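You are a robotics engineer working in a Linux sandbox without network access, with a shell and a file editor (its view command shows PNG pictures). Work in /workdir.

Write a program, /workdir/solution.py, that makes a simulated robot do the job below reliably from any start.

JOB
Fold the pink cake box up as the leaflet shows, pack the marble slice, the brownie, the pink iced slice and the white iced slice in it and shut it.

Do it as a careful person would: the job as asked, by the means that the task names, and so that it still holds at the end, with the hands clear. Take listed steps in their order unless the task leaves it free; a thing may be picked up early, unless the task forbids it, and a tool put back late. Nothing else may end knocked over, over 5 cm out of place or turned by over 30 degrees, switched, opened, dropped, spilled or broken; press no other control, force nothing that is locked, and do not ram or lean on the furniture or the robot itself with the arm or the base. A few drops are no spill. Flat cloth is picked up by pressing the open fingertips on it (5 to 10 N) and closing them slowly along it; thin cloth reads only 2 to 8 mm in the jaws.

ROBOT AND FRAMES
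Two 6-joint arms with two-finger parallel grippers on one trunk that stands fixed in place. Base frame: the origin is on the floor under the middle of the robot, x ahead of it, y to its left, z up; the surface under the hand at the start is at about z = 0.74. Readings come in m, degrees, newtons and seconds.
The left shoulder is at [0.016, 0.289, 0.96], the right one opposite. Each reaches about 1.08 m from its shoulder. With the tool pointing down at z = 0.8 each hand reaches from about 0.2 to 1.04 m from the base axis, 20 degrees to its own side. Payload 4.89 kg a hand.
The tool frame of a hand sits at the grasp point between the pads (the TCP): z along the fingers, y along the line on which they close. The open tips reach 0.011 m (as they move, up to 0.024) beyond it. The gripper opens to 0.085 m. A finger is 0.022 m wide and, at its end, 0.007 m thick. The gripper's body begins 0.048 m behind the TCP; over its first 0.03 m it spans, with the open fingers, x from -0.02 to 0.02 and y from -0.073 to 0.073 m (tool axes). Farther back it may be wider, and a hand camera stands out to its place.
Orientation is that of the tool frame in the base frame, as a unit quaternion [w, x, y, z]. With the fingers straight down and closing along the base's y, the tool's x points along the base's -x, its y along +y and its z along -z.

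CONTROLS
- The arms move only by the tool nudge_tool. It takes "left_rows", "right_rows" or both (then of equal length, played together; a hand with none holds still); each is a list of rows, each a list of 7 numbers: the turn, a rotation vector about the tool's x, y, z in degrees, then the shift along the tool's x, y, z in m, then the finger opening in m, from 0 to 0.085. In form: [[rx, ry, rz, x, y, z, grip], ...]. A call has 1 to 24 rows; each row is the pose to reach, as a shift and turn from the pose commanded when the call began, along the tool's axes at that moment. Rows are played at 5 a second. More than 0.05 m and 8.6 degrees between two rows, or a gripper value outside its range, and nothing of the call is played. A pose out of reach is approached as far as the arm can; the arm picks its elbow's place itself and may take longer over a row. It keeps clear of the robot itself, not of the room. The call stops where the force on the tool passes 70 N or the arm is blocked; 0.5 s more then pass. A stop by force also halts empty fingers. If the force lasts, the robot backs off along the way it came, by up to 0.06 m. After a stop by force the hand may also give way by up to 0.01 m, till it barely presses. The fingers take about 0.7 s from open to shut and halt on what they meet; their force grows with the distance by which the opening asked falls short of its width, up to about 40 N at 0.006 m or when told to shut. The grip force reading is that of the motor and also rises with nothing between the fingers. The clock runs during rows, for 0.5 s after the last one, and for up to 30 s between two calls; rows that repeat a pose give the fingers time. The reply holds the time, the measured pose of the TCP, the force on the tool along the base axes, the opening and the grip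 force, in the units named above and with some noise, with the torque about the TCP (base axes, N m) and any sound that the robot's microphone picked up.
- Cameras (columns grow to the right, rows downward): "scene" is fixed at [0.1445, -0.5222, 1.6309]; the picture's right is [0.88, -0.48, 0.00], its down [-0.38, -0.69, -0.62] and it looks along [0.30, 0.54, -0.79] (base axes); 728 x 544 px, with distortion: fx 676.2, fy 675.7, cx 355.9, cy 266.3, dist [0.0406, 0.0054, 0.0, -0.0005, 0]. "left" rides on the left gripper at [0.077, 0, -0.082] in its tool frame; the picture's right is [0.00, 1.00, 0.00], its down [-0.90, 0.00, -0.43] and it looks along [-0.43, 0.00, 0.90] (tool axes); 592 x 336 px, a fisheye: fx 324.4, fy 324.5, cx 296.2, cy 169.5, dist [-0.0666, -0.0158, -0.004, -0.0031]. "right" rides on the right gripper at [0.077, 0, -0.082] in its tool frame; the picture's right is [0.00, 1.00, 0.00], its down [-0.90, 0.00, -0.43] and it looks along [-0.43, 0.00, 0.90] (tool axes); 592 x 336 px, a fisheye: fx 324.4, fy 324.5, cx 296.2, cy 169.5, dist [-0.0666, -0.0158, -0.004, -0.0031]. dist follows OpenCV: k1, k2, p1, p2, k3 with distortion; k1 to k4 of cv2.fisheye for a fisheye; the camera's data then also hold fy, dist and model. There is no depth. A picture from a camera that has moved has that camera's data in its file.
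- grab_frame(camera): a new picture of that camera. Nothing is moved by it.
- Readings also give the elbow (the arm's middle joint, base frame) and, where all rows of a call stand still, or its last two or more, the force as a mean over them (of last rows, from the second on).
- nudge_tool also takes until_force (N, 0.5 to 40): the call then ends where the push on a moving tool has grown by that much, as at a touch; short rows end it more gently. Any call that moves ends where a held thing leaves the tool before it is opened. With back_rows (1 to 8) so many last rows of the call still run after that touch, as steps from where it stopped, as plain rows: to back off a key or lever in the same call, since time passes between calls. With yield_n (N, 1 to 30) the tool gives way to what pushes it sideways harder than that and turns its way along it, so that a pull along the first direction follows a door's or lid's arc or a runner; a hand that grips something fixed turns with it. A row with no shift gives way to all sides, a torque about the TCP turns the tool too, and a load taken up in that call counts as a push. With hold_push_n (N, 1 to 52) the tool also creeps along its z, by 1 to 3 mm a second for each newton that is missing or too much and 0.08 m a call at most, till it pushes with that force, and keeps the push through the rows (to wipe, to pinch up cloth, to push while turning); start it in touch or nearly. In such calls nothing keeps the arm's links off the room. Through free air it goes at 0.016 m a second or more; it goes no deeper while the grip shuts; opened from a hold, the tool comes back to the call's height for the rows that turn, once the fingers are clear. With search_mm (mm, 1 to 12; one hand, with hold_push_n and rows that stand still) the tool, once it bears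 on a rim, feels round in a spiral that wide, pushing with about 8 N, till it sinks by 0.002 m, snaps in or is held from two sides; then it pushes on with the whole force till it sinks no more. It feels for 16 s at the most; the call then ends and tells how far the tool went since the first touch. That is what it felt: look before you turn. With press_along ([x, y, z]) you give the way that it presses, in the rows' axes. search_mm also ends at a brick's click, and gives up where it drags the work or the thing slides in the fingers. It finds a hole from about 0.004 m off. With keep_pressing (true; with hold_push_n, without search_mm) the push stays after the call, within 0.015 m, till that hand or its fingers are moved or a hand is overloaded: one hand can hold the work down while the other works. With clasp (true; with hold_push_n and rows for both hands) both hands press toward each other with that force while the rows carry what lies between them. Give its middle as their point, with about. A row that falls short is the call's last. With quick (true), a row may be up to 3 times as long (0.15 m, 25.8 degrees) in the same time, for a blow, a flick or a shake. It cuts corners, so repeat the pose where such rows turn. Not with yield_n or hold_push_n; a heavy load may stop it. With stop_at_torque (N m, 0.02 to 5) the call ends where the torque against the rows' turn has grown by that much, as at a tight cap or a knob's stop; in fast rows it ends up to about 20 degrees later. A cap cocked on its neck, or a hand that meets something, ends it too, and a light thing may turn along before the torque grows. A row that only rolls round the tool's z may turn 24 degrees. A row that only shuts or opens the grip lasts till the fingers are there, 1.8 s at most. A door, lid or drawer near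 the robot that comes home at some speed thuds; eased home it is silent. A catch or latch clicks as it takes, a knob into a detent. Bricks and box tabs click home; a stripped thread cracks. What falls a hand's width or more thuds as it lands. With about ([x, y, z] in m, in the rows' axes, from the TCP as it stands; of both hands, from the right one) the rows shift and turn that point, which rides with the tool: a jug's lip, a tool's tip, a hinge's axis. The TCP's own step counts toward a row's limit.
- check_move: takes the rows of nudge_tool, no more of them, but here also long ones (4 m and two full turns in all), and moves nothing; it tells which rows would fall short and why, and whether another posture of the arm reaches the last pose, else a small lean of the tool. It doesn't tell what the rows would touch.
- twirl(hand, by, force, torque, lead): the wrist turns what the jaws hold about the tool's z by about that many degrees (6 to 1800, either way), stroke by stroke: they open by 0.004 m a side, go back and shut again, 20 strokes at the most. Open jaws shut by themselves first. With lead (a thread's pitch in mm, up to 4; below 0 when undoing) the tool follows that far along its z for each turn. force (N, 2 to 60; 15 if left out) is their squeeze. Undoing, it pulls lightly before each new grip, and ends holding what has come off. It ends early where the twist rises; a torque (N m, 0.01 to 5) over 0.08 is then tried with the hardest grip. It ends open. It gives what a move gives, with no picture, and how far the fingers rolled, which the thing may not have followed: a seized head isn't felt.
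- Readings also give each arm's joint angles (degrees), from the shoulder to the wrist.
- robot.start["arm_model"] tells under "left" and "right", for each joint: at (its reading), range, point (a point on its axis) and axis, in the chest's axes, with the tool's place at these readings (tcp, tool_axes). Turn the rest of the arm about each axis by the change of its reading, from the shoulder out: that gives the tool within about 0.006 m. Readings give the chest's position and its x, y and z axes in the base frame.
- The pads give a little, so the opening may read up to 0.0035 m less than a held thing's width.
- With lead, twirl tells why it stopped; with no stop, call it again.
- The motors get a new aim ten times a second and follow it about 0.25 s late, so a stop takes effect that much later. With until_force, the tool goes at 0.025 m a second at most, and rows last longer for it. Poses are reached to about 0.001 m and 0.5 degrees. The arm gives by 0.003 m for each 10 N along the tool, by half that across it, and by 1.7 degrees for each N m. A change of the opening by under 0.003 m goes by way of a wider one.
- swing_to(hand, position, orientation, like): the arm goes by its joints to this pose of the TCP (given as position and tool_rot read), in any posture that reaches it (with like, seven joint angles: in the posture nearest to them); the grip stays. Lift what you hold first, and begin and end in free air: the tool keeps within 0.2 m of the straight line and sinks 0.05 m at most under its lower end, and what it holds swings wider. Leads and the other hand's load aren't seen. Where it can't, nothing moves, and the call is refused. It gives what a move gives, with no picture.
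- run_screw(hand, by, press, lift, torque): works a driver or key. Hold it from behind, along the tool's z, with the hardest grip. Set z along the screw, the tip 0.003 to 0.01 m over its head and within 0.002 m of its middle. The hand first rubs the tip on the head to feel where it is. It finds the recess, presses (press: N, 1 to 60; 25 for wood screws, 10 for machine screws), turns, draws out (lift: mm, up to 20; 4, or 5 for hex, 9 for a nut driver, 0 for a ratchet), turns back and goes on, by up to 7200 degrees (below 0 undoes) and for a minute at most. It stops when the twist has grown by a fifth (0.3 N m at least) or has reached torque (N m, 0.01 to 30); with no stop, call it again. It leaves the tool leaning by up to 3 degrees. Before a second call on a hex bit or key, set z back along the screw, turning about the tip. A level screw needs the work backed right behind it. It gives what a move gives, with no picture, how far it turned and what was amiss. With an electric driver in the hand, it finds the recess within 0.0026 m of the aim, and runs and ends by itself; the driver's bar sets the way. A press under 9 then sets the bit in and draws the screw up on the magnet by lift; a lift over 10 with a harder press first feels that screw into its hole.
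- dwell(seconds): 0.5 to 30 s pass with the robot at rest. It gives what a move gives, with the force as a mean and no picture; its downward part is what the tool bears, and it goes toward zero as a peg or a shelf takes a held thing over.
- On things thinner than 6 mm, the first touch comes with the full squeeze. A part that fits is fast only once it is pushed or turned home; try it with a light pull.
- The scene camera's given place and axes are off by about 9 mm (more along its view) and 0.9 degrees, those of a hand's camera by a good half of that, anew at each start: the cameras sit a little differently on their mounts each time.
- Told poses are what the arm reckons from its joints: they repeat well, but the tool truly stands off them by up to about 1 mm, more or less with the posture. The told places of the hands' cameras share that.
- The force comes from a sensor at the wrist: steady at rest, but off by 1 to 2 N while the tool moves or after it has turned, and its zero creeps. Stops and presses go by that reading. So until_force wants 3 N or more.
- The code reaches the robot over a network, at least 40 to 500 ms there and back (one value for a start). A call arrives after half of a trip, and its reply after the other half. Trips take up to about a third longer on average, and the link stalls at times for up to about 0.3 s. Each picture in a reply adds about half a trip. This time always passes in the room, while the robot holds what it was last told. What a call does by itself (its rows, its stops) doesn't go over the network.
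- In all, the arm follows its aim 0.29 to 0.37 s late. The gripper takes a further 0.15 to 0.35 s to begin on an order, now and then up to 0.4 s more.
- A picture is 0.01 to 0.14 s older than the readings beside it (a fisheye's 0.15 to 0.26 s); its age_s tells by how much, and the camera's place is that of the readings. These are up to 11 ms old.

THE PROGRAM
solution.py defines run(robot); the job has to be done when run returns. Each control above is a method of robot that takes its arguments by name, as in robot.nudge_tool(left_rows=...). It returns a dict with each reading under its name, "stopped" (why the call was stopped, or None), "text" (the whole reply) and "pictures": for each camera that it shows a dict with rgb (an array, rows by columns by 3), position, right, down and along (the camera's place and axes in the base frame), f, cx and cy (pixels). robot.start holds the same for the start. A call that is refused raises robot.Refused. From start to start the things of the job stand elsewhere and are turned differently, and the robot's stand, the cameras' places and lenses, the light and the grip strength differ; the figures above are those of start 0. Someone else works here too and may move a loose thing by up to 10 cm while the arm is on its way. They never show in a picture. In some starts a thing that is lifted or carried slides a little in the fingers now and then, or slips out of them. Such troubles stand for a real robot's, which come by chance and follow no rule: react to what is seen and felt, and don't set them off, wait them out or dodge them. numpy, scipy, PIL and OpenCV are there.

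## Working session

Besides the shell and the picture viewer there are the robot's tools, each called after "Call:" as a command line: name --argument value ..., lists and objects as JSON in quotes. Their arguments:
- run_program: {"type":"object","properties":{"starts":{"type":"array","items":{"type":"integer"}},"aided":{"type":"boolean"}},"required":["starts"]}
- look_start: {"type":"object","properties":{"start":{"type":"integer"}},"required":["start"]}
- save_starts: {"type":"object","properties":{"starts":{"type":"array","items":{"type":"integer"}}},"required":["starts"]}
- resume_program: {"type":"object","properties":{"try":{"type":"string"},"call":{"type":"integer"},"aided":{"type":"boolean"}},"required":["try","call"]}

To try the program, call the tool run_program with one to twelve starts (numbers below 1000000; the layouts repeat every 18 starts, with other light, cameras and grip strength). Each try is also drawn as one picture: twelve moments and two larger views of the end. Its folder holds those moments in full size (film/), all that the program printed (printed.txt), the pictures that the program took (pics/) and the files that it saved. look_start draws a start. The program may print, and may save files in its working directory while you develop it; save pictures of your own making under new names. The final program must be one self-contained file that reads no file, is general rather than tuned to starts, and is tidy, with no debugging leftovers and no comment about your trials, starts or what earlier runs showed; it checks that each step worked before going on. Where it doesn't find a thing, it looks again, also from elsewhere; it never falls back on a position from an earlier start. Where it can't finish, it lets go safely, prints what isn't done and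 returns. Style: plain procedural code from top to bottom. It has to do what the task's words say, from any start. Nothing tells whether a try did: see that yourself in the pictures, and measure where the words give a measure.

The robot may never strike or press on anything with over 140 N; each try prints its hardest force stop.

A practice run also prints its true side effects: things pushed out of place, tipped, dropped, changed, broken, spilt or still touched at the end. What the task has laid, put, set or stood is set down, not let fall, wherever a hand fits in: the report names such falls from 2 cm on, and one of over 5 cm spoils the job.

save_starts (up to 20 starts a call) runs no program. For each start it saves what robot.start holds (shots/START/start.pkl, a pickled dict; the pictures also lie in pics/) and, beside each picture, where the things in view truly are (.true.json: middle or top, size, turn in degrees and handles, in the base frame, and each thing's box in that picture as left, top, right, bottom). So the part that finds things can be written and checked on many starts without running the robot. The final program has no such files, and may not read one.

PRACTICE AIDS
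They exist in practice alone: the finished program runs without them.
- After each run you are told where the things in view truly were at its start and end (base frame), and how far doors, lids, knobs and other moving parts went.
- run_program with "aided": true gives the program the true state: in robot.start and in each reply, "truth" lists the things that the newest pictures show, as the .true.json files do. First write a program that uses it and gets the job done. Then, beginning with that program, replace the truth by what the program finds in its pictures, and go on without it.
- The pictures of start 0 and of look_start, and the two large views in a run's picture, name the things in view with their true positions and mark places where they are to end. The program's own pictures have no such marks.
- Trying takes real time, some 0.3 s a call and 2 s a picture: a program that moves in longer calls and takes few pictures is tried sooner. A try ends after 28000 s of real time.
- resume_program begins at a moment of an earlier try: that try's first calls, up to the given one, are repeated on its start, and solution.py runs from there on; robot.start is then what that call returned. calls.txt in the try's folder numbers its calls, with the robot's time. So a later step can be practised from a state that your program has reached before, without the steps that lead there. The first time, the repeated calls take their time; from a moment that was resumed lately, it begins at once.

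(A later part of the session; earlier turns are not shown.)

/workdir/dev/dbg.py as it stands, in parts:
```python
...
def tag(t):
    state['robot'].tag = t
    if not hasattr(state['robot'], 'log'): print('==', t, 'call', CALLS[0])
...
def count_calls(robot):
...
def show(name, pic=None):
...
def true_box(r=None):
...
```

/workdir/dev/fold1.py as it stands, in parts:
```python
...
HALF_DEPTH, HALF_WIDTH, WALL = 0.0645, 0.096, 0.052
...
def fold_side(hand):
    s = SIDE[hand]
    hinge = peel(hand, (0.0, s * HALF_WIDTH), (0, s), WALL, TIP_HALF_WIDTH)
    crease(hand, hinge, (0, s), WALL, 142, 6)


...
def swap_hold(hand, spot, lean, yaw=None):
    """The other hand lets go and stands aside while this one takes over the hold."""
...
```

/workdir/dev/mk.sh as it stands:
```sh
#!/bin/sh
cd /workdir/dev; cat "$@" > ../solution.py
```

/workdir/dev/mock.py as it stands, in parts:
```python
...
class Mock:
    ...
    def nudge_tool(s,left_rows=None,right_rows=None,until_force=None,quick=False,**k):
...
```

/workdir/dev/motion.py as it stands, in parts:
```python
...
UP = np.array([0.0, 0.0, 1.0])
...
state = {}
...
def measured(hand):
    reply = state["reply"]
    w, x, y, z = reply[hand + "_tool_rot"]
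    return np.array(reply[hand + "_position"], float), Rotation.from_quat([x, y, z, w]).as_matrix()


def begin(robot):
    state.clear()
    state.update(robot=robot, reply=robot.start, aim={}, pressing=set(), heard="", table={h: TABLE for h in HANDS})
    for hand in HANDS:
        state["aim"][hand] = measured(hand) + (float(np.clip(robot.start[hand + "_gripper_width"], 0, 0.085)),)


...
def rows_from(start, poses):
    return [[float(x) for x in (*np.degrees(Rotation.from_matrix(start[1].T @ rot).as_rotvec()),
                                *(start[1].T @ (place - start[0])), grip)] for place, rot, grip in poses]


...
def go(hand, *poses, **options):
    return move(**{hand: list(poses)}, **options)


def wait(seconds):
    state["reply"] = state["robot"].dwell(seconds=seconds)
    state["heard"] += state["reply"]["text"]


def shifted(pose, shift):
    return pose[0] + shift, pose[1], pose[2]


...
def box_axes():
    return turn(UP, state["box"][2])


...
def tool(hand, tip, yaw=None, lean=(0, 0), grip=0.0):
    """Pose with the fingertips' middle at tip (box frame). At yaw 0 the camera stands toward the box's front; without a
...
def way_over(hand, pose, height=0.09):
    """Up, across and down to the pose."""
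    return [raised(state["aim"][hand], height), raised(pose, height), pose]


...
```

```bash
cd /workdir && ls dev runs && cat dev/motion.py && cat dev/fold1.py && cat dev/dbg.py dev/m1.py
```

```text
dev:
cam.py
dbg.py
e1.py
e2.py
e3.py
e4.py
fold1.py
grip_view.py
lib0.py
m1.py
mk.sh
mock.py
mockrun.py
motion.py

runs:
002_start0
003_start0
004_start0
005_start0
006_start0
007_start0
008_start0
009_start0
010_start0
import numpy as np
import cv2
from scipy.spatial.transform import Rotation

HANDS = ("left", "right")
SIDE = {"left": 1.0, "right": -1.0}
OTHER = {"left": "right", "right": "left"}
UP = np.array([0.0, 0.0, 1.0])
TABLE = 0.74
CARD = 0.0015
HOLD_FORCE = 30.0
TIP_HALF_WIDTH = 0.011
TIP_THICKNESS = 0.0045

state = {}


class Trouble(Exception):
    """A step did not work."""


def sin(degrees):
    return np.sin(np.radians(degrees))


def cos(degrees):
    return np.cos(np.radians(degrees))


def turn(axis, degrees):
    axis = np.asarray(axis, float)
    return Rotation.from_rotvec(axis / np.linalg.norm(axis) * np.radians(degrees)).as_matrix()


def measured(hand):
    reply = state["reply"]
    w, x, y, z = reply[hand + "_tool_rot"]
    return np.array(reply[hand + "_position"], float), Rotation.from_quat([x, y, z, w]).as_matrix()


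def begin(robot):
    state.clear()
    state.update(robot=robot, reply=robot.start, aim={}, pressing=set(), heard="", table={h: TABLE for h in HANDS})
    for hand in HANDS:
        state["aim"][hand] = measured(hand) + (float(np.clip(robot.start[hand + "_gripper_width"], 0, 0.085)),)


def between(a, b, step=0.045, angle=8.4):
    """Poses from a to b, each at most one row apart."""
    spin = Rotation.from_matrix(a[1].T @ b[1]).as_rotvec()
    count = max(1, int(np.ceil(max(np.linalg.norm(b[0] - a[0]) / step, np.degrees(np.linalg.norm(spin)) / angle) - 1e-6)))
    return [(a[0] + (b[0] - a[0]) * k / count, a[1] @ Rotation.from_rotvec(spin * k / count).as_matrix(), b[2])
            for k in range(1, count + 1)]


def rows_from(start, poses):
    return [[float(x) for x in (*np.degrees(Rotation.from_matrix(start[1].T @ rot).as_rotvec()),
                                *(start[1].T @ (place - start[0])), grip)] for place, rot, grip in poses]


def move(step=0.045, until_force=None, **ways):
    """Takes one hand or both through their poses. Tells whether they got to the end."""
    paths = {}
    for hand, poses in ways.items():
        paths[hand] = []
        for a, b in zip([state["aim"][hand]] + poses, poses):
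            paths[hand] += between(a, b, step)
        state["pressing"].discard(hand)
    count = max(len(path) for path in paths.values())
    options = {"until_force": until_force} if until_force else {}
    for first in range(0, count, 24):
        parts = {hand: (path + [path[-1]] * (count - len(path)))[first:first + 24] for hand, path in paths.items()}
        reply = state["robot"].nudge_tool(**{hand + "_rows": rows_from(state["aim"][hand], part)
                                             for hand, part in parts.items()}, **options)
        state["reply"] = reply
        state["heard"] += reply["text"]
        for hand, part in parts.items():
            state["aim"][hand] = part[-1]
            if reply["stopped"]:
                start, last = measured(hand), part[-1]
                state["aim"][hand] = (start[0], last[1] if until_force else start[1], last[2])
        if reply["stopped"]:
            return False
    return True


def go(hand, *poses, **options):
    return move(**{hand: list(poses)}, **options)


def wait(seconds):
    state["reply"] = state["robot"].dwell(seconds=seconds)
    state["heard"] += state["reply"]["text"]


def shifted(pose, shift):
    return pose[0] + shift, pose[1], pose[2]


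def tip_reach(grip):
    """How far the fingertips stand beyond the TCP at this opening."""
    return np.sqrt(0.05715 ** 2 - (grip / 2 - 0.0055) ** 2) - 0.0329


def box_axes():
    return turn(UP, state["box"][2])


def in_room(point, hand=None):
    """From the box's frame (u to the lid, v to the left, z up from the table) to the base frame."""
    return np.array([*state["box"][:2], state["table"][hand] if hand else TABLE]) + box_axes() @ np.asarray(point, float)


def in_box(point, hand=None):
    return box_axes().T @ (point - in_room((0, 0, 0), hand))


def tool(hand, tip, yaw=None, lean=(0, 0), grip=0.0):
    """Pose with the fingertips' middle at tip (box frame). At yaw 0 the camera stands toward the box's front; without a
    yaw, toward the hand's own side. lean: degrees by which the wrist is off the vertical toward u and v."""
    rot = turn(UP, -90 * SIDE[hand] if yaw is None else yaw) @ np.diag([-1.0, 1.0, -1.0])
    if np.hypot(*lean) > 0:
        rot = turn((-lean[1], lean[0], 0), np.hypot(*lean)) @ rot
    rot = box_axes() @ rot
    return in_room(tip, hand) - rot[:, 2] * tip_reach(grip), rot, grip


def tip_of(hand):
    place, rot, grip = state["aim"][hand]
    return in_box(place + rot[:, 2] * tip_reach(grip), hand)


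def raised(pose, height):
    """The pose straight above, with the fingertips at least so high over the table."""
    tip = pose[0][2] + pose[1][2, 2] * tip_reach(pose[2])
    return shifted(pose, UP * max(0.0, TABLE + height - tip))


def way_over(hand, pose, height=0.09):
    """Up, across and down to the pose."""
    return [raised(state["aim"][hand], height), raised(pose, height), pose]


def pressing_pose(hand, spot, yaw=None, lean=(0, 0), gap=0.0):
    """Pose in which the lowest corner of the shut fingertips is gap above the flat card."""
    rot = tool(hand, (0, 0, 0), yaw, lean)[1]
    corner = TIP_HALF_WIDTH * abs(rot[2, 0]) + TIP_THICKNESS * abs(rot[2, 1])
    return tool(hand, (*spot, CARD + corner + gap), yaw, lean)


def press_down(hand, force=HOLD_FORCE):
    """Pins the card to the table with a hand that is just above it, and keeps it so."""
    rot = state["aim"][hand][1]
    reply = state["robot"].nudge_tool(**{hand + "_rows": [[0.0] * 7] * 6}, hold_push_n=force,
                                      press_along=[float(x) for x in rot.T @ -UP], keep_pressing=True)
    state["reply"] = reply
    state["pressing"].add(hand)
    give = rot @ (np.array([0.00015, 0.00015, 0.0003]) * (rot.T @ np.array(reply[hand + "_ft_force"])))
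    state["aim"][hand] = (measured(hand)[0] - give, rot, 0.0)


# The blank, in the box's frame.
HALF_DEPTH, HALF_WIDTH, WALL = 0.0645, 0.096, 0.052
EAR_HINGE, EAR = 0.0625, 0.057
WALL_TOP, INNER_WALL = 0.0045, 0.0505
LID, LID_HALF_WIDTH, WING, FLAP = 0.1223, 0.0925, 0.0445, 0.044


def peel(hand, hinge, out, length, face, yaw=None):
    """Raises a flat panel by friction: the fingertip is pushed against its edge and follows the edge's arc."""
    hinge, out = np.array([*hinge, 0.0]), np.array([*out, 0.0])
    beside = hinge + out * (length + face + 0.005)
    go(hand, *way_over(hand, tool(hand, beside + UP * 0.004, yaw)))
    if not go(hand, tool(hand, beside - UP * 0.003, yaw), step=0.001, until_force=3.5):
        state["table"][hand] += tip_of(hand)[2]
    show('table')
    go(hand, tool(hand, beside - out * 0.012, yaw), step=0.001, until_force=4)
    show('edge')
    hinge = hinge + out * ((tip_of(hand) - hinge) @ out - length - face)
    radius = length - 0.0035
    go(hand, *[tool(hand, hinge + out * (face + radius * cos(a)) + UP * radius * sin(a), yaw)
               for a in (0, 0, 3, 7, 12, 20, 28, 36, 45)])
    show('peeled')
    clear = hinge + out * (length + face + 0.012)
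    go(hand, tool(hand, clear + UP * 0.032, yaw), tool(hand, clear + UP * 0.004, yaw))
    return hinge[:2]


def crease(hand, hinge, out, length, angle, seconds, yaw=None, start=20):
    """Pushes a raised panel over to angle with the fingers' narrow side, holds it there and lets it back."""
    hinge, out = np.array([*hinge, 0.0]), np.array([*out, 0.0])

    def at(a):
        if a <= 90:
            reach, height = length * cos(a), max(0.004, length * sin(a) - 0.012 + 0.005 * a / 90)
        else:
            reach, height = (length - 0.007) * cos(a), (length - 0.007) * sin(a) + 0.002 * sin(a - 90)
        return tool(hand, hinge + out * (reach + TIP_HALF_WIDTH) + UP * height, yaw)

    go(hand, *[at(a) for a in np.linspace(start - 5, angle, int((angle - start) / 11) + 2)])
    show('creased')
    wait(seconds)
    go(hand, *[at(a) for a in np.linspace(angle, 70, 5)[1:]], raised(at(60), 0.075))


def fold_side(hand):
    s = SIDE[hand]
    hinge = peel(hand, (0.0, s * HALF_WIDTH), (0, s), WALL, TIP_HALF_WIDTH)
    crease(hand, hinge, (0, s), WALL, 142, 6)


def fold_ear(hand, end, side_angle=82, angle=150, seconds=2):
    """Swings an ear in, past its place, and lets it back. end: 1 at the back, -1 at the front."""
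    s = SIDE[hand]
    height = 0.02
    hinge = np.array([end * EAR_HINGE, s * (HALF_WIDTH + height / np.tan(np.radians(side_angle))), height])

    def at(a):
        along = np.array([end * cos(a), -s * sin(a), 0])
        outer = np.array([end * sin(a), s * cos(a), 0])
        return tool(hand, hinge + along * 0.038 + outer * (0.013 * abs(outer[0]) + 0.011 * abs(outer[1])))

    go(hand, *way_over(hand, at(-22), 0.075), *[at(a) for a in np.linspace(0, angle, 11)])
    show('ear')
    wait(seconds)
    go(hand, *[at(a) for a in np.linspace(angle, 65, 5)[1:]], raised(at(65), 0.075))


def hold(hand, spot, lean, yaw=None):
    pose = pressing_pose(hand, spot, yaw, lean, 0.001)
    go(hand, *way_over(hand, shifted(pose, UP * 0.012)), pose)
    press_down(hand)


def rest_pose(hand):
    return tool(hand, (0.0, SIDE[hand] * 0.17, 0.11))


def swap_hold(hand, spot, lean, yaw=None):
    """The other hand lets go and stands aside while this one takes over the hold."""
    other = OTHER[hand]
    pose = pressing_pose(hand, spot, yaw, lean, 0.001)
    away = way_over(other, rest_pose(other))
    move(**{other: away, hand: [raised(state["aim"][hand], 0.09)] * 4 + way_over(hand, shifted(pose, UP * 0.012))[1:] + [pose]})
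    press_down(hand)


FINGER_OUTLINE = np.array([(0, 0), (0.006, 0), (0.013, 0.007), (0.013, 0.04)])


def roll_front(hand, v=0.0):
    hinge = peel(hand, (-HALF_DEPTH - WALL - WALL_TOP / 2, v), (-1, 0), INNER_WALL + WALL_TOP / 2, TIP_THICKNESS)
    grip = 0.05

    def inner_finger(corner, opening=grip):
        return tool(hand, (corner[0] - opening / 2, v, corner[1]), grip=opening)

    def way(angle):
        return np.array([-cos(angle), sin(angle)])

    def fold_at(wall, bend):
        return np.array([-HALF_DEPTH, CARD / 2]) + way(wall) * WALL + way(wall + bend / 2) * WALL_TOP

    def on_edge(wall, bend):
        edge = fold_at(wall, bend) + way(wall + bend) * INNER_WALL
        return inner_finger((edge[0] - 0.013, max(0.003, edge[1] - 0.016)))

    def on_face(wall, bend, distance):
        normal = way(wall + bend + 90)
        middle = np.array([0.004, 0.0])
        reach = ((FINGER_OUTLINE - middle) @ normal).max() + CARD / 2
        return inner_finger(fold_at(wall, bend) + way(wall + bend) * distance - normal * reach - middle)

    go(hand, inner_finger((hinge[0] - 0.075, 0.004)), inner_finger((hinge[0] - 0.075, 0.004)))
    show('opened')
    go(hand, *[on_edge(*a) for a in ((0, 20), (7, 24), (15, 28), (22, 33), (30, 38), (37, 42), (44, 46))])
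    show('curl')
    go(hand, *[on_face(*a) for a in ((48, 45, 0.028), (55, 45, 0.022), (65, 48, 0.022), (75, 52, 0.022), (84, 57, 0.022), (90, 62, 0.023))])
    show('up')
    go(hand, *[on_face(*a) for a in ((90, 75, 0.024), (90, 90, 0.025))])
    show('over')
    go(hand, *[on_face(*a) for a in ((90, 105, 0.026), (90, 120, 0.028))])
    show('down')
    wall = -HALF_DEPTH - CARD / 2

    def clamp(opening, height):
        return tool(hand, (wall + opening / 2, v, height), grip=opening)

    go(hand, *[clamp(0.03, 0.036)] * 4)
    show('backed')
    go(hand, clamp(0.03, 0.028), clamp(0.03, 0.02))
    show('low')
    go(hand, clamp(0.02, 0.016), clamp(0.02, 0.016), clamp(0.012, 0.013), clamp(0.012, 0.013))
    show('near')
    shut = clamp(0.006, 0.012)
    go(hand, *[(shut[0], shut[1], 0.0)] * 4)
    show('shut')
    go(hand, *[(shut[0], shut[1], 0.03)] * 4)
    show('open')
    go(hand, raised(state['aim'][hand], 0.1))


import time, pickle
TR = {}
def note(r):
    for t in r.get('truth') or []:
        TR[t['name']] = t
def short(n): return n.replace('pink cake box ', '')
def tag(t):
    state['robot'].tag = t
    if not hasattr(state['robot'], 'log'): print('==', t, 'call', CALLS[0])
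CALLS=[0]
def count_calls(robot):
    class Wrap:
        def __getattr__(s, k):
            f = getattr(robot, k)
            if k in ('nudge_tool', 'dwell', 'grab_frame'):
                def g(**a):
                    CALLS[0] += 1
                    return f(**a)
                return g
            return f
    return robot if hasattr(robot, 'log') else Wrap()
def show(name, pic=None):
    if hasattr(state['robot'], 'log'): return
    r = state['reply']
    tr = (state['robot'].grab_frame(camera=pic) if pic else r).get('truth') or []
    note({'truth': tr})
    s = '%d %s t=%.0f%s' % (CALLS[0], name, r['clock'], ' STOP' if r['stopped'] else '')
    for h in HANDS:
        p, R = measured(h); g = r[h + '_gripper_width']
        f = box_axes().T @ np.array(r[h + '_ft_force'])
        s += ' %s%s F%s g%.0f' % (h[0].upper(), np.round(in_box(p + R[:, 2] * tip_reach(g)) * 1000, 1).tolist(), np.round(f).astype(int).tolist(), g * 1000)
    s = s.replace(', ', ',')
    extra = [l for l in state['heard'].replace('clock:', '\nclock:').split('\n') if l and not l.startswith(('clock', 'left', 'right', 'chest', 'truth')) and 'as was asked' not in l]
    state['heard'] = ''
    ab = lambda n: ''.join(w[0] for w in short(n).split()) if short(n) != 'lid' else 'lid'
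    s += ' | ' + ' '.join('%s=%.0f' % (ab(t['name']), t['now']) for t in sorted(tr, key=lambda t: t['name']) if 'now' in t and abs(t['now']) > 0.8)
    s += ' | ' + ' '.join('box%s %.0f tilt%.0f' % (np.round(in_box(np.array(t['centre'])) * 1000).astype(int).tolist(), t['yaw'] + 90 - state['box'][2], t['tilt']) for t in tr if t['name'] == 'pink cake box')
    print(s, extra or '')
def true_box(r=None):
    r = r or state['reply']; note(r)
    th = {short(t['name']): t for t in r.get('truth') or []}
    t = TR['pink cake box']
    M = {'pink cake box': (0, 0), 'left side': (0, .096), 'right side': (0, -.096), 'front wall': (-.0645, 0), 'back wall': (.0645, 0)}
    if abs(th.get('back wall', {'now': 9})['now']) < 1:
        M['lid'] = (0.1167, 0)
        if abs(th.get('lid', {'now': 9})['now']) < 1: M.update({'lid flap': (0.239, 0), 'left lid wing': (.178, .0925), 'right lid wing': (.178, -.0925)})
    A = np.array([M[n] for n in M if n in th]); B = np.array([th[n].get('pivot', th[n]['centre'])[:2] for n in M if n in th])
    if len(A) < 3:
        state['box'] = np.array([*t['centre'][:2], t['yaw'] + 90]); return
    a, b = A - A.mean(0), B - B.mean(0)
    yaw = np.degrees(np.arctan2((a[:, 0] * b[:, 1] - a[:, 1] * b[:, 0]).sum(), (a * b).sum()))
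    yaw = np.clip(yaw, t['yaw'] + 89.5, t['yaw'] + 90.5)
    state['box'] = np.array([*(B.mean(0) - turn(UP, yaw)[:2, :2] @ A.mean(0)), yaw])
def run(robot):
    begin(count_calls(robot)); true_box()
    tag('right side'); swap_hold('left',(0.035,0.01),(24,18)); show('hold'); fold_side('right'); show('side')
    tag('left side'); true_box(); swap_hold('right',(0.035,-0.01),(24,-18)); show('hold'); fold_side('left'); show('side','left')
    tag('left ears'); true_box(); hold('right',(0.19,-0.04),(15,-20)); fold_ear('left',1); show('e','left'); fold_ear('left',-1); show('e','left')
    tag('right ears'); true_box(); swap_hold('left',(0.19,0.04),(15,20)); fold_ear('right',1); show('e','right'); fold_ear('right',-1); show('e','right')
    tag('front'); true_box(); hold('left',(0.045,0.012),(32,8)); go('right',tool('right',(-0.1,0,0.12))); show('look','right'); roll_front('right',-0.015); show('end','right')
```

```bash
cd /workdir && cat runs/010_start0/calls.txt | cut -c1-260 | head -80; cat dev/mock.py dev/mockrun.py dev/cam.py
```

```text
1 4.9 s nudge_tool
2 7.1 s nudge_tool
3 8.8 s nudge_tool
4 11.0 s nudge_tool
5 12.8 s nudge_tool
6 15.7 s nudge_tool
7 17.1 s nudge_tool
8 20.7 s nudge_tool
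9 27.6 s dwell
10 29.6 s nudge_tool
11 32.8 s nudge_tool
12 35.1 s nudge_tool
13 37.0 s nudge_tool
14 39.3 s nudge_tool
15 40.7 s nudge_tool
16 43.5 s nudge_tool
17 44.8 s nudge_tool
18 48.4 s nudge_tool
19 55.3 s dwell
20 57.3 s nudge_tool
21 60.3 s nudge_tool
22 62.5 s nudge_tool
23 66.9 s nudge_tool
24 69.8 s dwell
25 72.8 s nudge_tool
26 77.6 s nudge_tool
27 80.5 s dwell
28 82.7 s nudge_tool
29 87.3 s nudge_tool
30 89.4 s nudge_tool
31 93.8 s nudge_tool
32 96.8 s dwell
33 99.8 s nudge_tool
34 104.7 s nudge_tool
35 107.6 s dwell
36 109.8 s nudge_tool
37 112.9 s nudge_tool
38 115.0 s nudge_tool
39 116.5 s nudge_tool
40 118.4 s nudge_tool
41 120.4 s nudge_tool
42 122.1 s nudge_tool
43 124.9 s nudge_tool
44 126.3 s nudge_tool
45 128.0 s nudge_tool
46 130.5 s nudge_tool
47 132.6 s nudge_tool
48 133.9 s nudge_tool
49 135.3 s nudge_tool
50 137.2 s nudge_tool
51 138.6 s nudge_tool
52 141.2 s nudge_tool
53 143.0 s nudge_tool
54 146.1 s nudge_tool
55 147.7 s nudge_tool
"""Offline stand-in for the robot: follows the rows by inverse kinematics and records clearances."""
import numpy as np, pickle, json
from scipy.spatial.transform import Rotation as Rot
CH=np.array([0,0,0.96])
def fk(m,q):
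    R=np.eye(3);t=np.zeros(3);pts=[];axs=[]
    for i in range(7):
        p=np.array(m['point'][i]);a=np.array(m['axis'][i])
        pts.append(R@p+t+CH);axs.append(R@a)
        if i==2: continue
        Q=Rot.from_rotvec(a/np.linalg.norm(a)*np.radians(q[i]-m['at'][i])).as_matrix()
        t=R@(p-Q@p)+t;R=R@Q
    T=Rot.from_matrix(np.array(m['tool_axes']).T).as_matrix()
    return R@np.array(m['tcp'])+t+CH,R@T,np.array(pts),np.array(axs)
IDX=[0,1,3,4,5,6]
def ik(m,q,p,R):
    q=np.array(q,float);rg=np.array(m['range'])
    for it in range(30):
        P,Q,pts,axs=fk(m,q)
        e=np.r_[p-P,Rot.from_matrix(R@Q.T).as_rotvec()]
        if np.abs(e).max()<2e-4: break
        J=np.array([np.r_[np.cross(axs[i],P-pts[i]),axs[i]] for i in IDX]).T
        d=np.degrees(J.T@np.linalg.solve(J@J.T+1e-5*np.eye(6),e))
        q[IDX]+=d*min(1,15/np.abs(d).max());q=np.clip(q,rg[:,0],rg[:,1])
    return q,np.linalg.norm(e[:3]),np.degrees(np.linalg.norm(e[3:]))
def capsules(m,q,g):
    P,R,pts,axs=fk(m,q);T=lambda x,y,z:P+R@[x,y,z];C={}
    tip=0.024-0.013*(g/0.085)**2.5
    for s in (1,-1):
        for x in (0.005,-0.005):
            C['finger%d%g'%(s,x)]=(T(x,s*(g/2+0.006),tip-0.008),T(x,s*(g/2+0.006),tip-0.04),0.0075)
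            C['link%d%g'%(s,x)]=(T(1.5*x,s*(0.018+g/2),tip-0.052),T(1.5*x,s*(0.053+g/8),tip-0.094),0.012)
    C['body']=(T(0,0,-0.11),T(0,0,-0.27),0.041)
    C['palm']=(T(0,-0.015,-0.075),T(0,0.015,-0.075),0.026)
    C['cam']=(T(0.08,0,-0.10),T(0.045,0,-0.115),0.024)
    C['knob']=(T(-0.043,0,-0.095),T(-0.043,0,-0.118),0.018)
    w2=P-R[:,2]*0.242; d=(pts[5]-w2)/np.linalg.norm(pts[5]-w2)
    C['w2']=(w2,pts[5]+d*0.025,0.043)
    l=(pts[5]-pts[4])/np.linalg.norm(pts[5]-pts[4])
    C['w1']=(pts[5],pts[4]-l*0.02,0.043)
    C['fore']=(pts[3],pts[4],0.047)
    C['elbow']=(pts[3],pts[3]+l*0.15,0.062)
    C['upper']=(pts[1],pts[3]+l*0.131,0.057)
    C['shoulder']=(pts[0],pts[1]+l*0.02,0.062)
    C['base']=(pts[0]+[0,0,-0.16],pts[0]+[0,0,0.02],0.072)
    return C
def spheres(C):
    c=[];r=[];n=[]
    for k,(a,b,rad) in C.items():
        N=int(np.linalg.norm(b-a)/(rad*0.6))+2
        for t in np.linspace(0,1,N): c.append(a+(b-a)*t);r.append(rad);n.append(k)
    return np.array(c),np.array(r),n
class Mock:
    class Refused(Exception): pass
    def __init__(s,start):
        d=pickle.load(open(f'/workdir/shots/{start}/start.pkl','rb'))
        th={}
        for c in ['scene','left','right']:
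            for t in json.load(open(f'/workdir/shots/{start}/pics/000_{c}.true.json'))['things']: th[t['name']]=t
        d['truth']=list(th.values()); s.things=th
        s.start=d;s.m=d['arm_model'];s.q={h:np.array(s.m[h]['at']) for h in s.m};s.g={h:0.085 for h in s.m}
        s.cmd={h:fk(s.m[h],s.q[h])[:2] for h in s.m};s.t=0;s.tag='';s.log={};s.calls=0;s.obst=None
        for h in s.m: d.update(s.reply(None))
    def reply(s,stopped):
        r={'stopped':stopped,'text':'click','clock':s.t,'pictures':{},'truth':list(s.things.values())}
        for h in s.m:
            p,R=s.cmd[h];x,y,z,w=Rot.from_matrix(R).as_quat()
            r.update({h+'_position':list(p),h+'_tool_rot':[w,x,y,z],h+'_gripper_width':s.g[h],h+'_ft_force':[0,0,0],h+'_mean force':[0,0,0],h+'_grip_force':20,h+'_joint angles':list(s.q[h])})
        if stopped is None and s.calls==0: r.pop('pictures')
        return r
    def rec(s,k,v,info):
        L=s.log.setdefault(s.tag,{})
        if k not in L or v<L[k][0]: L[k]=(v,info)
    def check(s):
        A=spheres(capsules(s.m['left'],s.q['left'],s.g['left']));B=spheres(capsules(s.m['right'],s.q['right'],s.g['right']))
        D=np.linalg.norm(A[0][:,None]-B[0][None],axis=2)-A[1][:,None]-B[1][None]
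        i,j=np.unravel_index(D.argmin(),D.shape);s.rec('arms',D[i,j]*1000,A[2][i]+'/'+B[2][j])
        for h,X in (('left',A),('right',B)):
            far=np.array([n in('base','shoulder','upper') for n in X[2]]);near=np.array([n not in('base','shoulder','upper','elbow','fore') for n in X[2]])
            D=np.linalg.norm(X[0][far][:,None]-X[0][near][None],axis=2)-X[1][far][:,None]-X[1][near][None]
            s.rec('self',D.min()*1000,h)
            nf=np.array([not n.startswith(('finger','base')) for n in X[2]])
            z=(X[0][:,2]-X[1]-0.74)[nf];s.rec('table',z.min()*1000,h+np.array(X[2])[nf][z.argmin()])
            D=np.linalg.norm(np.maximum(X[0][near][:,[0,2]]-[0.16,0.80],0),axis=1)-X[1][near];s.rec('stand',D.min()*1000,h)
            rg=np.array(s.m[h]['range'])[IDX];q=s.q[h][IDX];mg=np.minimum(q-rg[:,0],rg[:,1]-q);s.rec('joint',mg.min(),h+str(IDX[mg.argmin()]+1))
            s.rec('sing',min(abs(q[4]),180-abs(q[4])),h)
            if 'box leaflet' in s.things:
                t=s.things['box leaflet'];a=np.radians(t['yaw']+90);d=X[0]-[t['centre'][0],t['centre'][1],0.74]
                u=d[:,0]*np.cos(a)+d[:,1]*np.sin(a);v=-d[:,0]*np.sin(a)+d[:,1]*np.cos(a)
                e=np.array([0.193,0.265]);k=np.clip(((u+0.0965)*e[0]+d[:,2]*e[1])/(e@e),0,1)
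                D=np.sqrt((u+0.0965-k*e[0])**2+(d[:,2]-k*e[1])**2+np.maximum(np.abs(v)-0.21,0)**2)-X[1];s.rec('leaflet',D.min()*1000,h+X[2][D.argmin()])
            if s.obst is not None:
                O=s.obst()
                if len(O):
                    D=(np.linalg.norm(X[0][nf][:,None]-O[None],axis=2)-X[1][nf][:,None]).min(1);s.rec('box',D.min()*1000,h+np.array(X[2])[nf][D.argmin()])
    def nudge_tool(s,left_rows=None,right_rows=None,until_force=None,quick=False,**k):
        s.calls+=1;rows={h:r for h,r in (('left',left_rows),('right',right_rows)) if r};n=len(list(rows.values())[0]);assert n<=24
        c0=dict(s.cmd);stop=None
        if until_force: n=max(1,int(n*0.65));stop='the force on the tool changed by as much as was asked'
        for i in range(n):
            for h,r in rows.items():
                p=c0[h][0]+c0[h][1]@r[i][3:6];R=c0[h][1]@Rot.from_rotvec(np.radians(r[i][:3])).as_matrix()
                rv=np.degrees(Rot.from_matrix(s.cmd[h][1].T@R).as_rotvec());lim=3 if quick else 1
                assert np.linalg.norm(p-s.cmd[h][0])<=0.05*lim and np.linalg.norm(rv)<=(24 if np.hypot(*rv[:2])<1e-3 and np.linalg.norm(p-s.cmd[h][0])<1e-6 else 8.6*lim),(s.tag,i,h,p-s.cmd[h][0],rv)
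                assert 0<=r[i][6]<=0.085
                s.cmd[h]=(p,R);s.g[h]=r[i][6];s.q[h],e,a=ik(s.m[h],s.q[h],p,R);s.rec('reach',-max(e*1000,a),h)
            s.check()
        s.t+=n*0.2+0.95;return s.reply(stop)
    def dwell(s,seconds): s.calls+=1;s.t+=seconds+0.9;return s.reply(None)
    def grab_frame(s,camera): s.t+=0.4;return {'pictures':{camera:None},'truth':list(s.things.values())}
    def report(s,lim={'arms':25,'self':25,'table':15,'stand':20,'joint':5,'sing':15,'leaflet':20,'reach':-1,'box':5}):
        out=[]
        for tag,L in s.log.items():
            bad=['%s %.0f (%s)'%(k,v,i) for k,(v,i) in L.items() if v<lim[k]]
            if bad: out.append('[%s: %s]'%(tag,', '.join(bad)))
        return ' '.join(out)
import sys, runpy, mock
for s in map(int,sys.argv[1:]) if len(sys.argv)>1 else range(18):
    G=runpy.run_path('/workdir/solution.py'); r=mock.Mock(s); G['run'](r); print(s,'t=%.0f calls=%d'%(r.t,r.calls),r.report(),flush=True)
import numpy as np, cv2, pickle, json
def project(pic, P):
    P=np.asarray(P,float); d=P-np.array(pic['position'])
    x=d@np.array(pic['right']); y=d@np.array(pic['down']); z=d@np.array(pic['along'])
    k=pic['dist']
    if pic['model']=='fisheye':
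        r=np.hypot(x,y)+1e-12; t=np.arctan2(r,z); t2=t*t
        td=t*(1+t2*(k[0]+t2*(k[1]+t2*(k[2]+t2*k[3]))))
        td=np.where(t>1.25,10,td)
        a,b=x/r*td,y/r*td
    else:
        x=x/z;y=y/z;r2=x*x+y*y;f=1+r2*(k[0]+r2*(k[1]+r2*k[4]))
        a=x*f+2*k[2]*x*y+k[3]*(r2+2*x*x); b=y*f+k[2]*(r2+2*y*y)+2*k[3]*x*y
    return np.stack([pic['f']*a+pic['cx'],pic['fy']*b+pic['cy']],-1)
def ortho(pic,c,yaw,z,ur,vr,res):
    a=np.radians(yaw);u=np.array([np.cos(a),np.sin(a),0]);v=np.array([-u[1],u[0],0])
    U,V=np.meshgrid(np.arange(ur[0],ur[1],res),np.arange(vr[1],vr[0],-res))
    P=np.array([c[0],c[1],z])+U[...,None]*u+V[...,None]*v
    px=project(pic,P).astype(np.float32)
    return cv2.remap(pic['rgb'],px[...,0],px[...,1],cv2.INTER_CUBIC)
def load(path):
    p=json.load(open(path+'.json')); p['rgb']=cv2.imread(path+'.png')[:,:,::-1].copy(); return p
```

```bash
cd /workdir/dev && sed -i "s/hasattr(state\['robot'\], 'log')/type(state['robot']).__name__=='Mock'/g; s/hasattr(robot, 'log')/type(robot).__name__=='Mock'/" dbg.py && grep -n Mock dbg.py && cat > m2.py <<'E'
def run(robot):
    begin(count_calls(robot)); true_box()
    tag('right side'); swap_hold('left',(0.035,0.01),(24,18)); show('hold'); fold_side('right'); show('side')
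E
./mk.sh motion.py fold1.py dbg.py m2.py; cat e4.py | head -60; cat ../runs/006_start0/printed.txt | cut -c1-250 | head -40
```

```text
11:    if not type(state['robot']).__name__=='Mock': print('==', t, 'call', CALLS[0])
23:    return robot if type(robot).__name__=='Mock' else Wrap()
25:    if type(state['robot']).__name__=='Mock': return
def run(robot):
    init(robot); out=[]
    RL=Ry(25.4)@DOWN
    cam=np.array([0.55,-0.10,1.16])
    RR=Rx(90)@DOWN
    play({'left':interp(S['cmd']['left'],(cam-RL@np.array([0.077,0,-0.082]),RL,0.085)),
          'right':interp(S['cmd']['right'],(np.array([0.5,-0.06,0.90]),RR,0.0))})
    def shot():
        r=robot.dwell(seconds=0.5); q=robot.grab_frame(camera='left'); print(list(q.keys())); out.append((q['pictures']['left'],measured('right',r),r['right_gripper_width'])); print(r['right_position'],r['right_tool_rot'],r['right_joint angles'])
    shot()
    R2=RR@Rz(-90)
    go('right',R=R2,turn=20); shot()
    for g in (0.03,0.05,0.085):
        go('right',g=g); shot()
    save('pics',out)
low t=32.4 l p=[0.6, 52.3, 22.6] F=[-2.5, 1.2, 12.8] g=0.0 r p=[0.9, -162.7, 24.3] F=[1.9, -1.4, 1.1] g=0.0
      [([0.409, 0.125, 0.741], -104.0, 0)]
edge t=34.7 STOP l p=[0.5, 52.4, 22.6] F=[-0.6, -2.3, 16.4] g=0.0 r p=[0.2, -159.3, 24.2] F=[-0.1, -0.3, -0.2] g=0.0
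    TEXT ['stopped in row 7 (right hand): the force on the tool changed by as muc']
      [([0.409, 0.125, 0.741], -104.0, 0)]
45 t=37.5 l p=[0.8, 53.4, 22.2] F=[-1.9, 5.0, 15.6] g=0.0 r p=[0.1, -144.1, 59.3] F=[-0.2, -10.3, 6.8] g=0.0
     right side 43 [([0.41, 0.126, 0.741], -105.0, 0)]
back t=38.9 l p=[0.7, 54.3, 22.3] F=[-1.6, 5.9, 15.2] g=0.0 r p=[0.1, -164.0, 54.3] F=[-0.2, -0.1, 0.1] g=0.0
     right side 22 [([0.41, 0.127, 0.741], -105.0, 0)]
push 90 t=41.5 l p=[0.8, 54.0, 22.3] F=[-1.0, 4.8, 15.6] g=0.0 r p=[0.1, -107.0, 69.0] F=[0.2, -1.7, -0.7] g=0.0
     right side 88 [([0.41, 0.127, 0.741], -105.0, 0)]
back t=42.9 l p=[0.8, 53.9, 22.3] F=[-1.5, 5.8, 15.6] g=0.0 r p=[-0.0, -164.8, 54.4] F=[0.2, 0.9, -0.3] g=0.0
     right side 43 [([0.41, 0.127, 0.741], -105.0, 0)]
push 90 t=45.1 l p=[0.8, 53.8, 22.3] F=[-0.9, 4.5, 15.6] g=0.0 r p=[0.2, -107.5, 68.7] F=[-0.5, -1.4, -0.5] g=0.0
     right side 88 [([0.41, 0.127, 0.741], -105.0, 0)]
back t=52.4 l p=[1.0, 53.6, 22.4] F=[-0.7, 4.5, 15.1] g=0.0 r p=[0.1, -165.1, 54.3] F=[-0.2, 0.3, -0.4] g=0.0
     right side 50 [([0.41, 0.127, 0.741], -105.0, 0)]
push 120 t=55.0 l p=[1.0, 53.5, 22.4] F=[-0.9, 3.6, 15.7] g=0.0 r p=[-0.3, -84.9, 64.1] F=[-0.7, -1.8, 0.3] g=0.0
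     right side 118 [([0.41, 0.127, 0.741], -105.0, 0)]
back t=56.5 l p=[1.0, 53.5, 22.4] F=[-1.0, 4.8, 16.0] g=0.0 r p=[-0.0, -164.9, 54.2] F=[-0.2, 0.4, -0.4] g=0.0
     right side 59 [([0.41, 0.127, 0.741], -105.0, 0)]
push 150 t=59.5 l p=[1.0, 53.4, 22.4] F=[-0.3, 3.0, 15.1] g=0.0 r p=[-0.1, -69.4, 50.2] F=[-0.8, -4.9, 5.4] g=0.0
     right side 146, right back ear -13, right front ear -13 [([0.41, 0.127, 0.741], -105.0, 0)]
back t=61.1 l p=[1.0, 53.4, 22.4] F=[-0.2, 1.8, 12.9] g=0.0 r p=[0.3, -164.9, 54.1] F=[0.0, 0.2, -0.5] g=0.0
     right side 74, right back ear -4, right front ear -4 [([0.41, 0.127, 0.741], -105.0, 0)]
push 175 t=64.3 l p=[0.9, 53.4, 22.4] F=[0.8, 1.9, 15.4] g=0.0 r p=[-0.1, -63.0, 36.7] F=[-3.3, -9.2, 23.1] g=0.0
     right side 165, right back ear -77, right front ear -72 [([0.41, 0.127, 0.741], -104.0, 0)]
back t=66.0 l p=[0.9, 53.4, 22.4] F=[0.3, 4.2, 14.4] g=0.0 r p=[-0.2, -164.8, 53.9] F=[-0.4, 0.2, -0.1] g=0.0
     right side 84, right back ear -39, right front ear -36 [([0.41, 0.127, 0.741], -104.0, 0)]
dwell t=72.0 l p=[0.8, 53.3, 22.4] F=[0.2, 2.7, 14.7] g=0.0 r p=[-0.4, -164.5, 53.7] F=[-0.6, 0.4, 0.0] g=0.0
     right side 84, right back ear -39, right front ear -36 [([0.41, 0.127, 0.741], -104.0, 0)]
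real 61.47043061256409
```

Call:
run_program --starts '[0]' --aided true

```text
start 0: the program ran to its end; ended at 30 s after 10 calls; force stops 0; side effects: slice box is still touched; picture: runs/011_start0/film.png
truly, at the start (base frame, m): pink cake box middle [0.409, 0.124, 0.741], turned -104.0 degrees; marble slice middle [0.393, -0.274, 0.755], turned -45.0 degrees; pink cake box inside top [0.41, 0.124, 0.742], turned -104.0 degrees; brownie middle [0.453, -0.333, 0.755], turned -45.0 degrees; pink iced slice middle [0.523, -0.262, 0.755], turned -45.0 degrees; white iced slice middle [0.463, -0.203, 0.755], turned -45.0 degrees; pink cake box lid middle [0.581, 0.08, 0.741], turned to -0.0 degrees (shut 90.0, open 0.0); cake finger tray middle [0.458, -0.268, 0.745], turned -45.0 degrees; pink cake box lid flap middle [0.662, 0.059, 0.741], turned to -0.0 degrees (shut 90.0, open 0.0); pink cake box left lid wing middle [0.612, 0.188, 0.741], turned to 0.0 degrees (shut 90.0, open 0.0); pink cake box back wall middle [0.497, 0.102, 0.741], turned to -0.0 degrees (shut 90.0, open 0.0); pink cake box right lid wing middle [0.556, -0.029, 0.741], turned to 0.0 degrees (shut 90.0, open 0.0); pink cake box left back ear middle [0.527, 0.22, 0.741], turned to 0.0 degrees (shut 90.0, open 0.0); pink cake box right back ear middle [0.466, -0.016, 0.741], turned to 0.0 degrees (shut 90.0, open 0.0); pink cake box left side middle [0.44, 0.243, 0.741], turned to -0.0 degrees (shut 90.0, open 0.0); box leaflet middle [0.9, 0.09, 0.873], turned -88.0 degrees
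truly, at the end (base frame, m): pink cake box middle [0.409, 0.124, 0.741], turned -104.0 degrees; marble slice middle [0.393, -0.274, 0.755], turned -45.0 degrees; pink cake box inside top [0.411, 0.124, 0.742], turned -104.0 degrees; brownie middle [0.453, -0.333, 0.755], turned -45.0 degrees; pink iced slice middle [0.523, -0.262, 0.755], turned -45.0 degrees; white iced slice middle [0.463, -0.203, 0.755], turned -45.0 degrees; pink cake box back wall middle [0.497, 0.102, 0.741], turned to 0.1 degrees (shut 90.0, open 0.0); pink cake box right side middle [0.379, 0.006, 0.741], turned to 0.8 degrees (shut 90.0, open 0.0); pink cake box left side middle [0.44, 0.243, 0.741], turned to 0.1 degrees (shut 90.0, open 0.0); pink cake box left back ear middle [0.527, 0.22, 0.741], turned to 0.1 degrees (shut 90.0, open 0.0); pink cake box right back ear middle [0.466, -0.016, 0.741], turned to 0.1 degrees (shut 90.0, open 0.0); pink cake box right front ear middle [0.291, 0.029, 0.741], turned to -0.0 degrees (shut 90.0, open 0.0); pink cake box lid middle [0.582, 0.08, 0.741], turned to -0.1 degrees (shut 90.0, open 0.0); pink cake box front wall middle [0.322, 0.147, 0.741], turned to -0.0 degrees (shut 90.0, open 0.0); pink cake box wall top middle [0.294, 0.154, 0.741], turned to -0.0 degrees (shut 90.0, open 0.0); pink cake box left lid wing middle [0.613, 0.188, 0.741], turned to 0.0 degrees (shut 90.0, open 0.0)
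truly, parts that move: pink cake box lid turns from 90 (shut) to 0 (open) degrees: -0 at the start, -0.1 to -0 on the way, -0.1 at the end; pink cake box lid flap turns from 90 (shut) to 0 (open) degrees: -0 at the start, -0 to -0 on the way, -0 at the end; pink cake box left lid wing turns from 90 (shut) to 0 (open) degrees: 0 at the start, 0 to 0 on the way, 0 at the end; pink cake box back wall turns from 90 (shut) to 0 (open) degrees: -0 at the start, -0 to 0.1 on the way, 0.1 at the end; pink cake box right lid wing turns from 90 (shut) to 0 (open) degrees: 0 at the start, 0 to 0 on the way, 0 at the end; pink cake box left back ear turns from 90 (shut) to 0 (open) degrees: 0 at the start, 0 to 0.1 on the way, 0.1 at the end; pink cake box right back ear turns from 90 (shut) to 0 (open) degrees: 0 at the start, 0 to 0.1 on the way, 0.1 at the end; pink cake box left side turns from 90 (shut) to 0 (open) degrees: -0 at the start, -0 to 0.1 on the way, 0.1 at the end
== right side call 0
2 hold t=7 L[34.8,9.2,4.9] F[-7,-3,30] g0 R[-0.3,-170.8,109.5] F[2,-2,2] g0 |  | box[0, 0, 1] 0 tilt0 
4 table t=11 STOP L[34.9,9.2,4.9] F[-8,-3,30] g0 R[-0.1,-164.2,0.0] F[0,1,0] g0 |  | box[0, 0, 1] 0 tilt0 
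5 edge t=13 STOP L[34.9,9.2,4.9] F[-7,-3,30] g0 R[0.3,-161.3,0.1] F[0,-1,2] g0 |  | box[0, 0, 1] 0 tilt0 
6 peeled t=16 L[35.0,9.3,4.9] F[-7,-3,30] g0 R[-0.4,-144.1,34.6] F[0,0,0] g0 |  | box[0, 0, 1] 0 tilt0 
8 creased t=21 L[35.0,9.3,4.9] F[-7,-3,30] g0 R[-0.1,-74.3,29.4] F[0,-1,1] g0 |  | box[0, 0, 1] 0 tilt0 
10 side t=30 L[35.2,9.3,4.9] F[-7,-2,29] g0 R[-0.0,-136.4,74.1] F[-1,0,0] g0 |  | box[0, 0, 1] 0 tilt0
```

```bash
cd /workdir/dev && cat > m2.py <<'E'
def push(hand, way, force, poses):
    start = state["aim"][hand]
    reply = state["robot"].nudge_tool(**{hand + "_rows": rows_from(start, poses)}, hold_push_n=force,
                                      press_along=[float(x) for x in start[1].T @ box_axes() @ way])
    state["reply"] = reply
    print(reply['text'][:600])
    give = start[1] @ (np.array([0.00015, 0.00015, 0.0003]) * (start[1].T @ np.array(reply[hand + "_ft_force"])))
    state["aim"][hand] = (measured(hand)[0] - give, start[1], start[2])

def run(robot):
    begin(count_calls(robot)); true_box()
    tag('right side'); swap_hold('left',(0.035,0.01),(24,18)); show('hold')
    hand='right'; out=np.array([0,-1.0,0]); hinge=out*HALF_WIDTH; length=WALL; face=0.011
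    beside = hinge + out * (length + face + 0.005)
    go(hand, *way_over(hand, tool(hand, beside + UP * 0.004)))
    go(hand, tool(hand, beside - UP * 0.003), step=0.001, until_force=3.5); show('table')
    wait(0.5); show('w')
    a=state['aim'][hand]
    push(hand,-out,10,[a]*5); show('push')
    wait(0.5); show('w')
    a=state['aim'][hand]
    push(hand,-out,10,[shifted(a,UP*z*0.001) for z in (0,2,4,6,8,10,12,14,16,18,20,22,24,26,28,30,32,34)]); show('up')
    wait(0.5); show('w')
    a=state['aim'][hand]
    go(hand, shifted(a,box_axes()@out*0.03)); show('back')
E
./mk.sh motion.py fold1.py dbg.py m2.py
```

```text
(no output)
```

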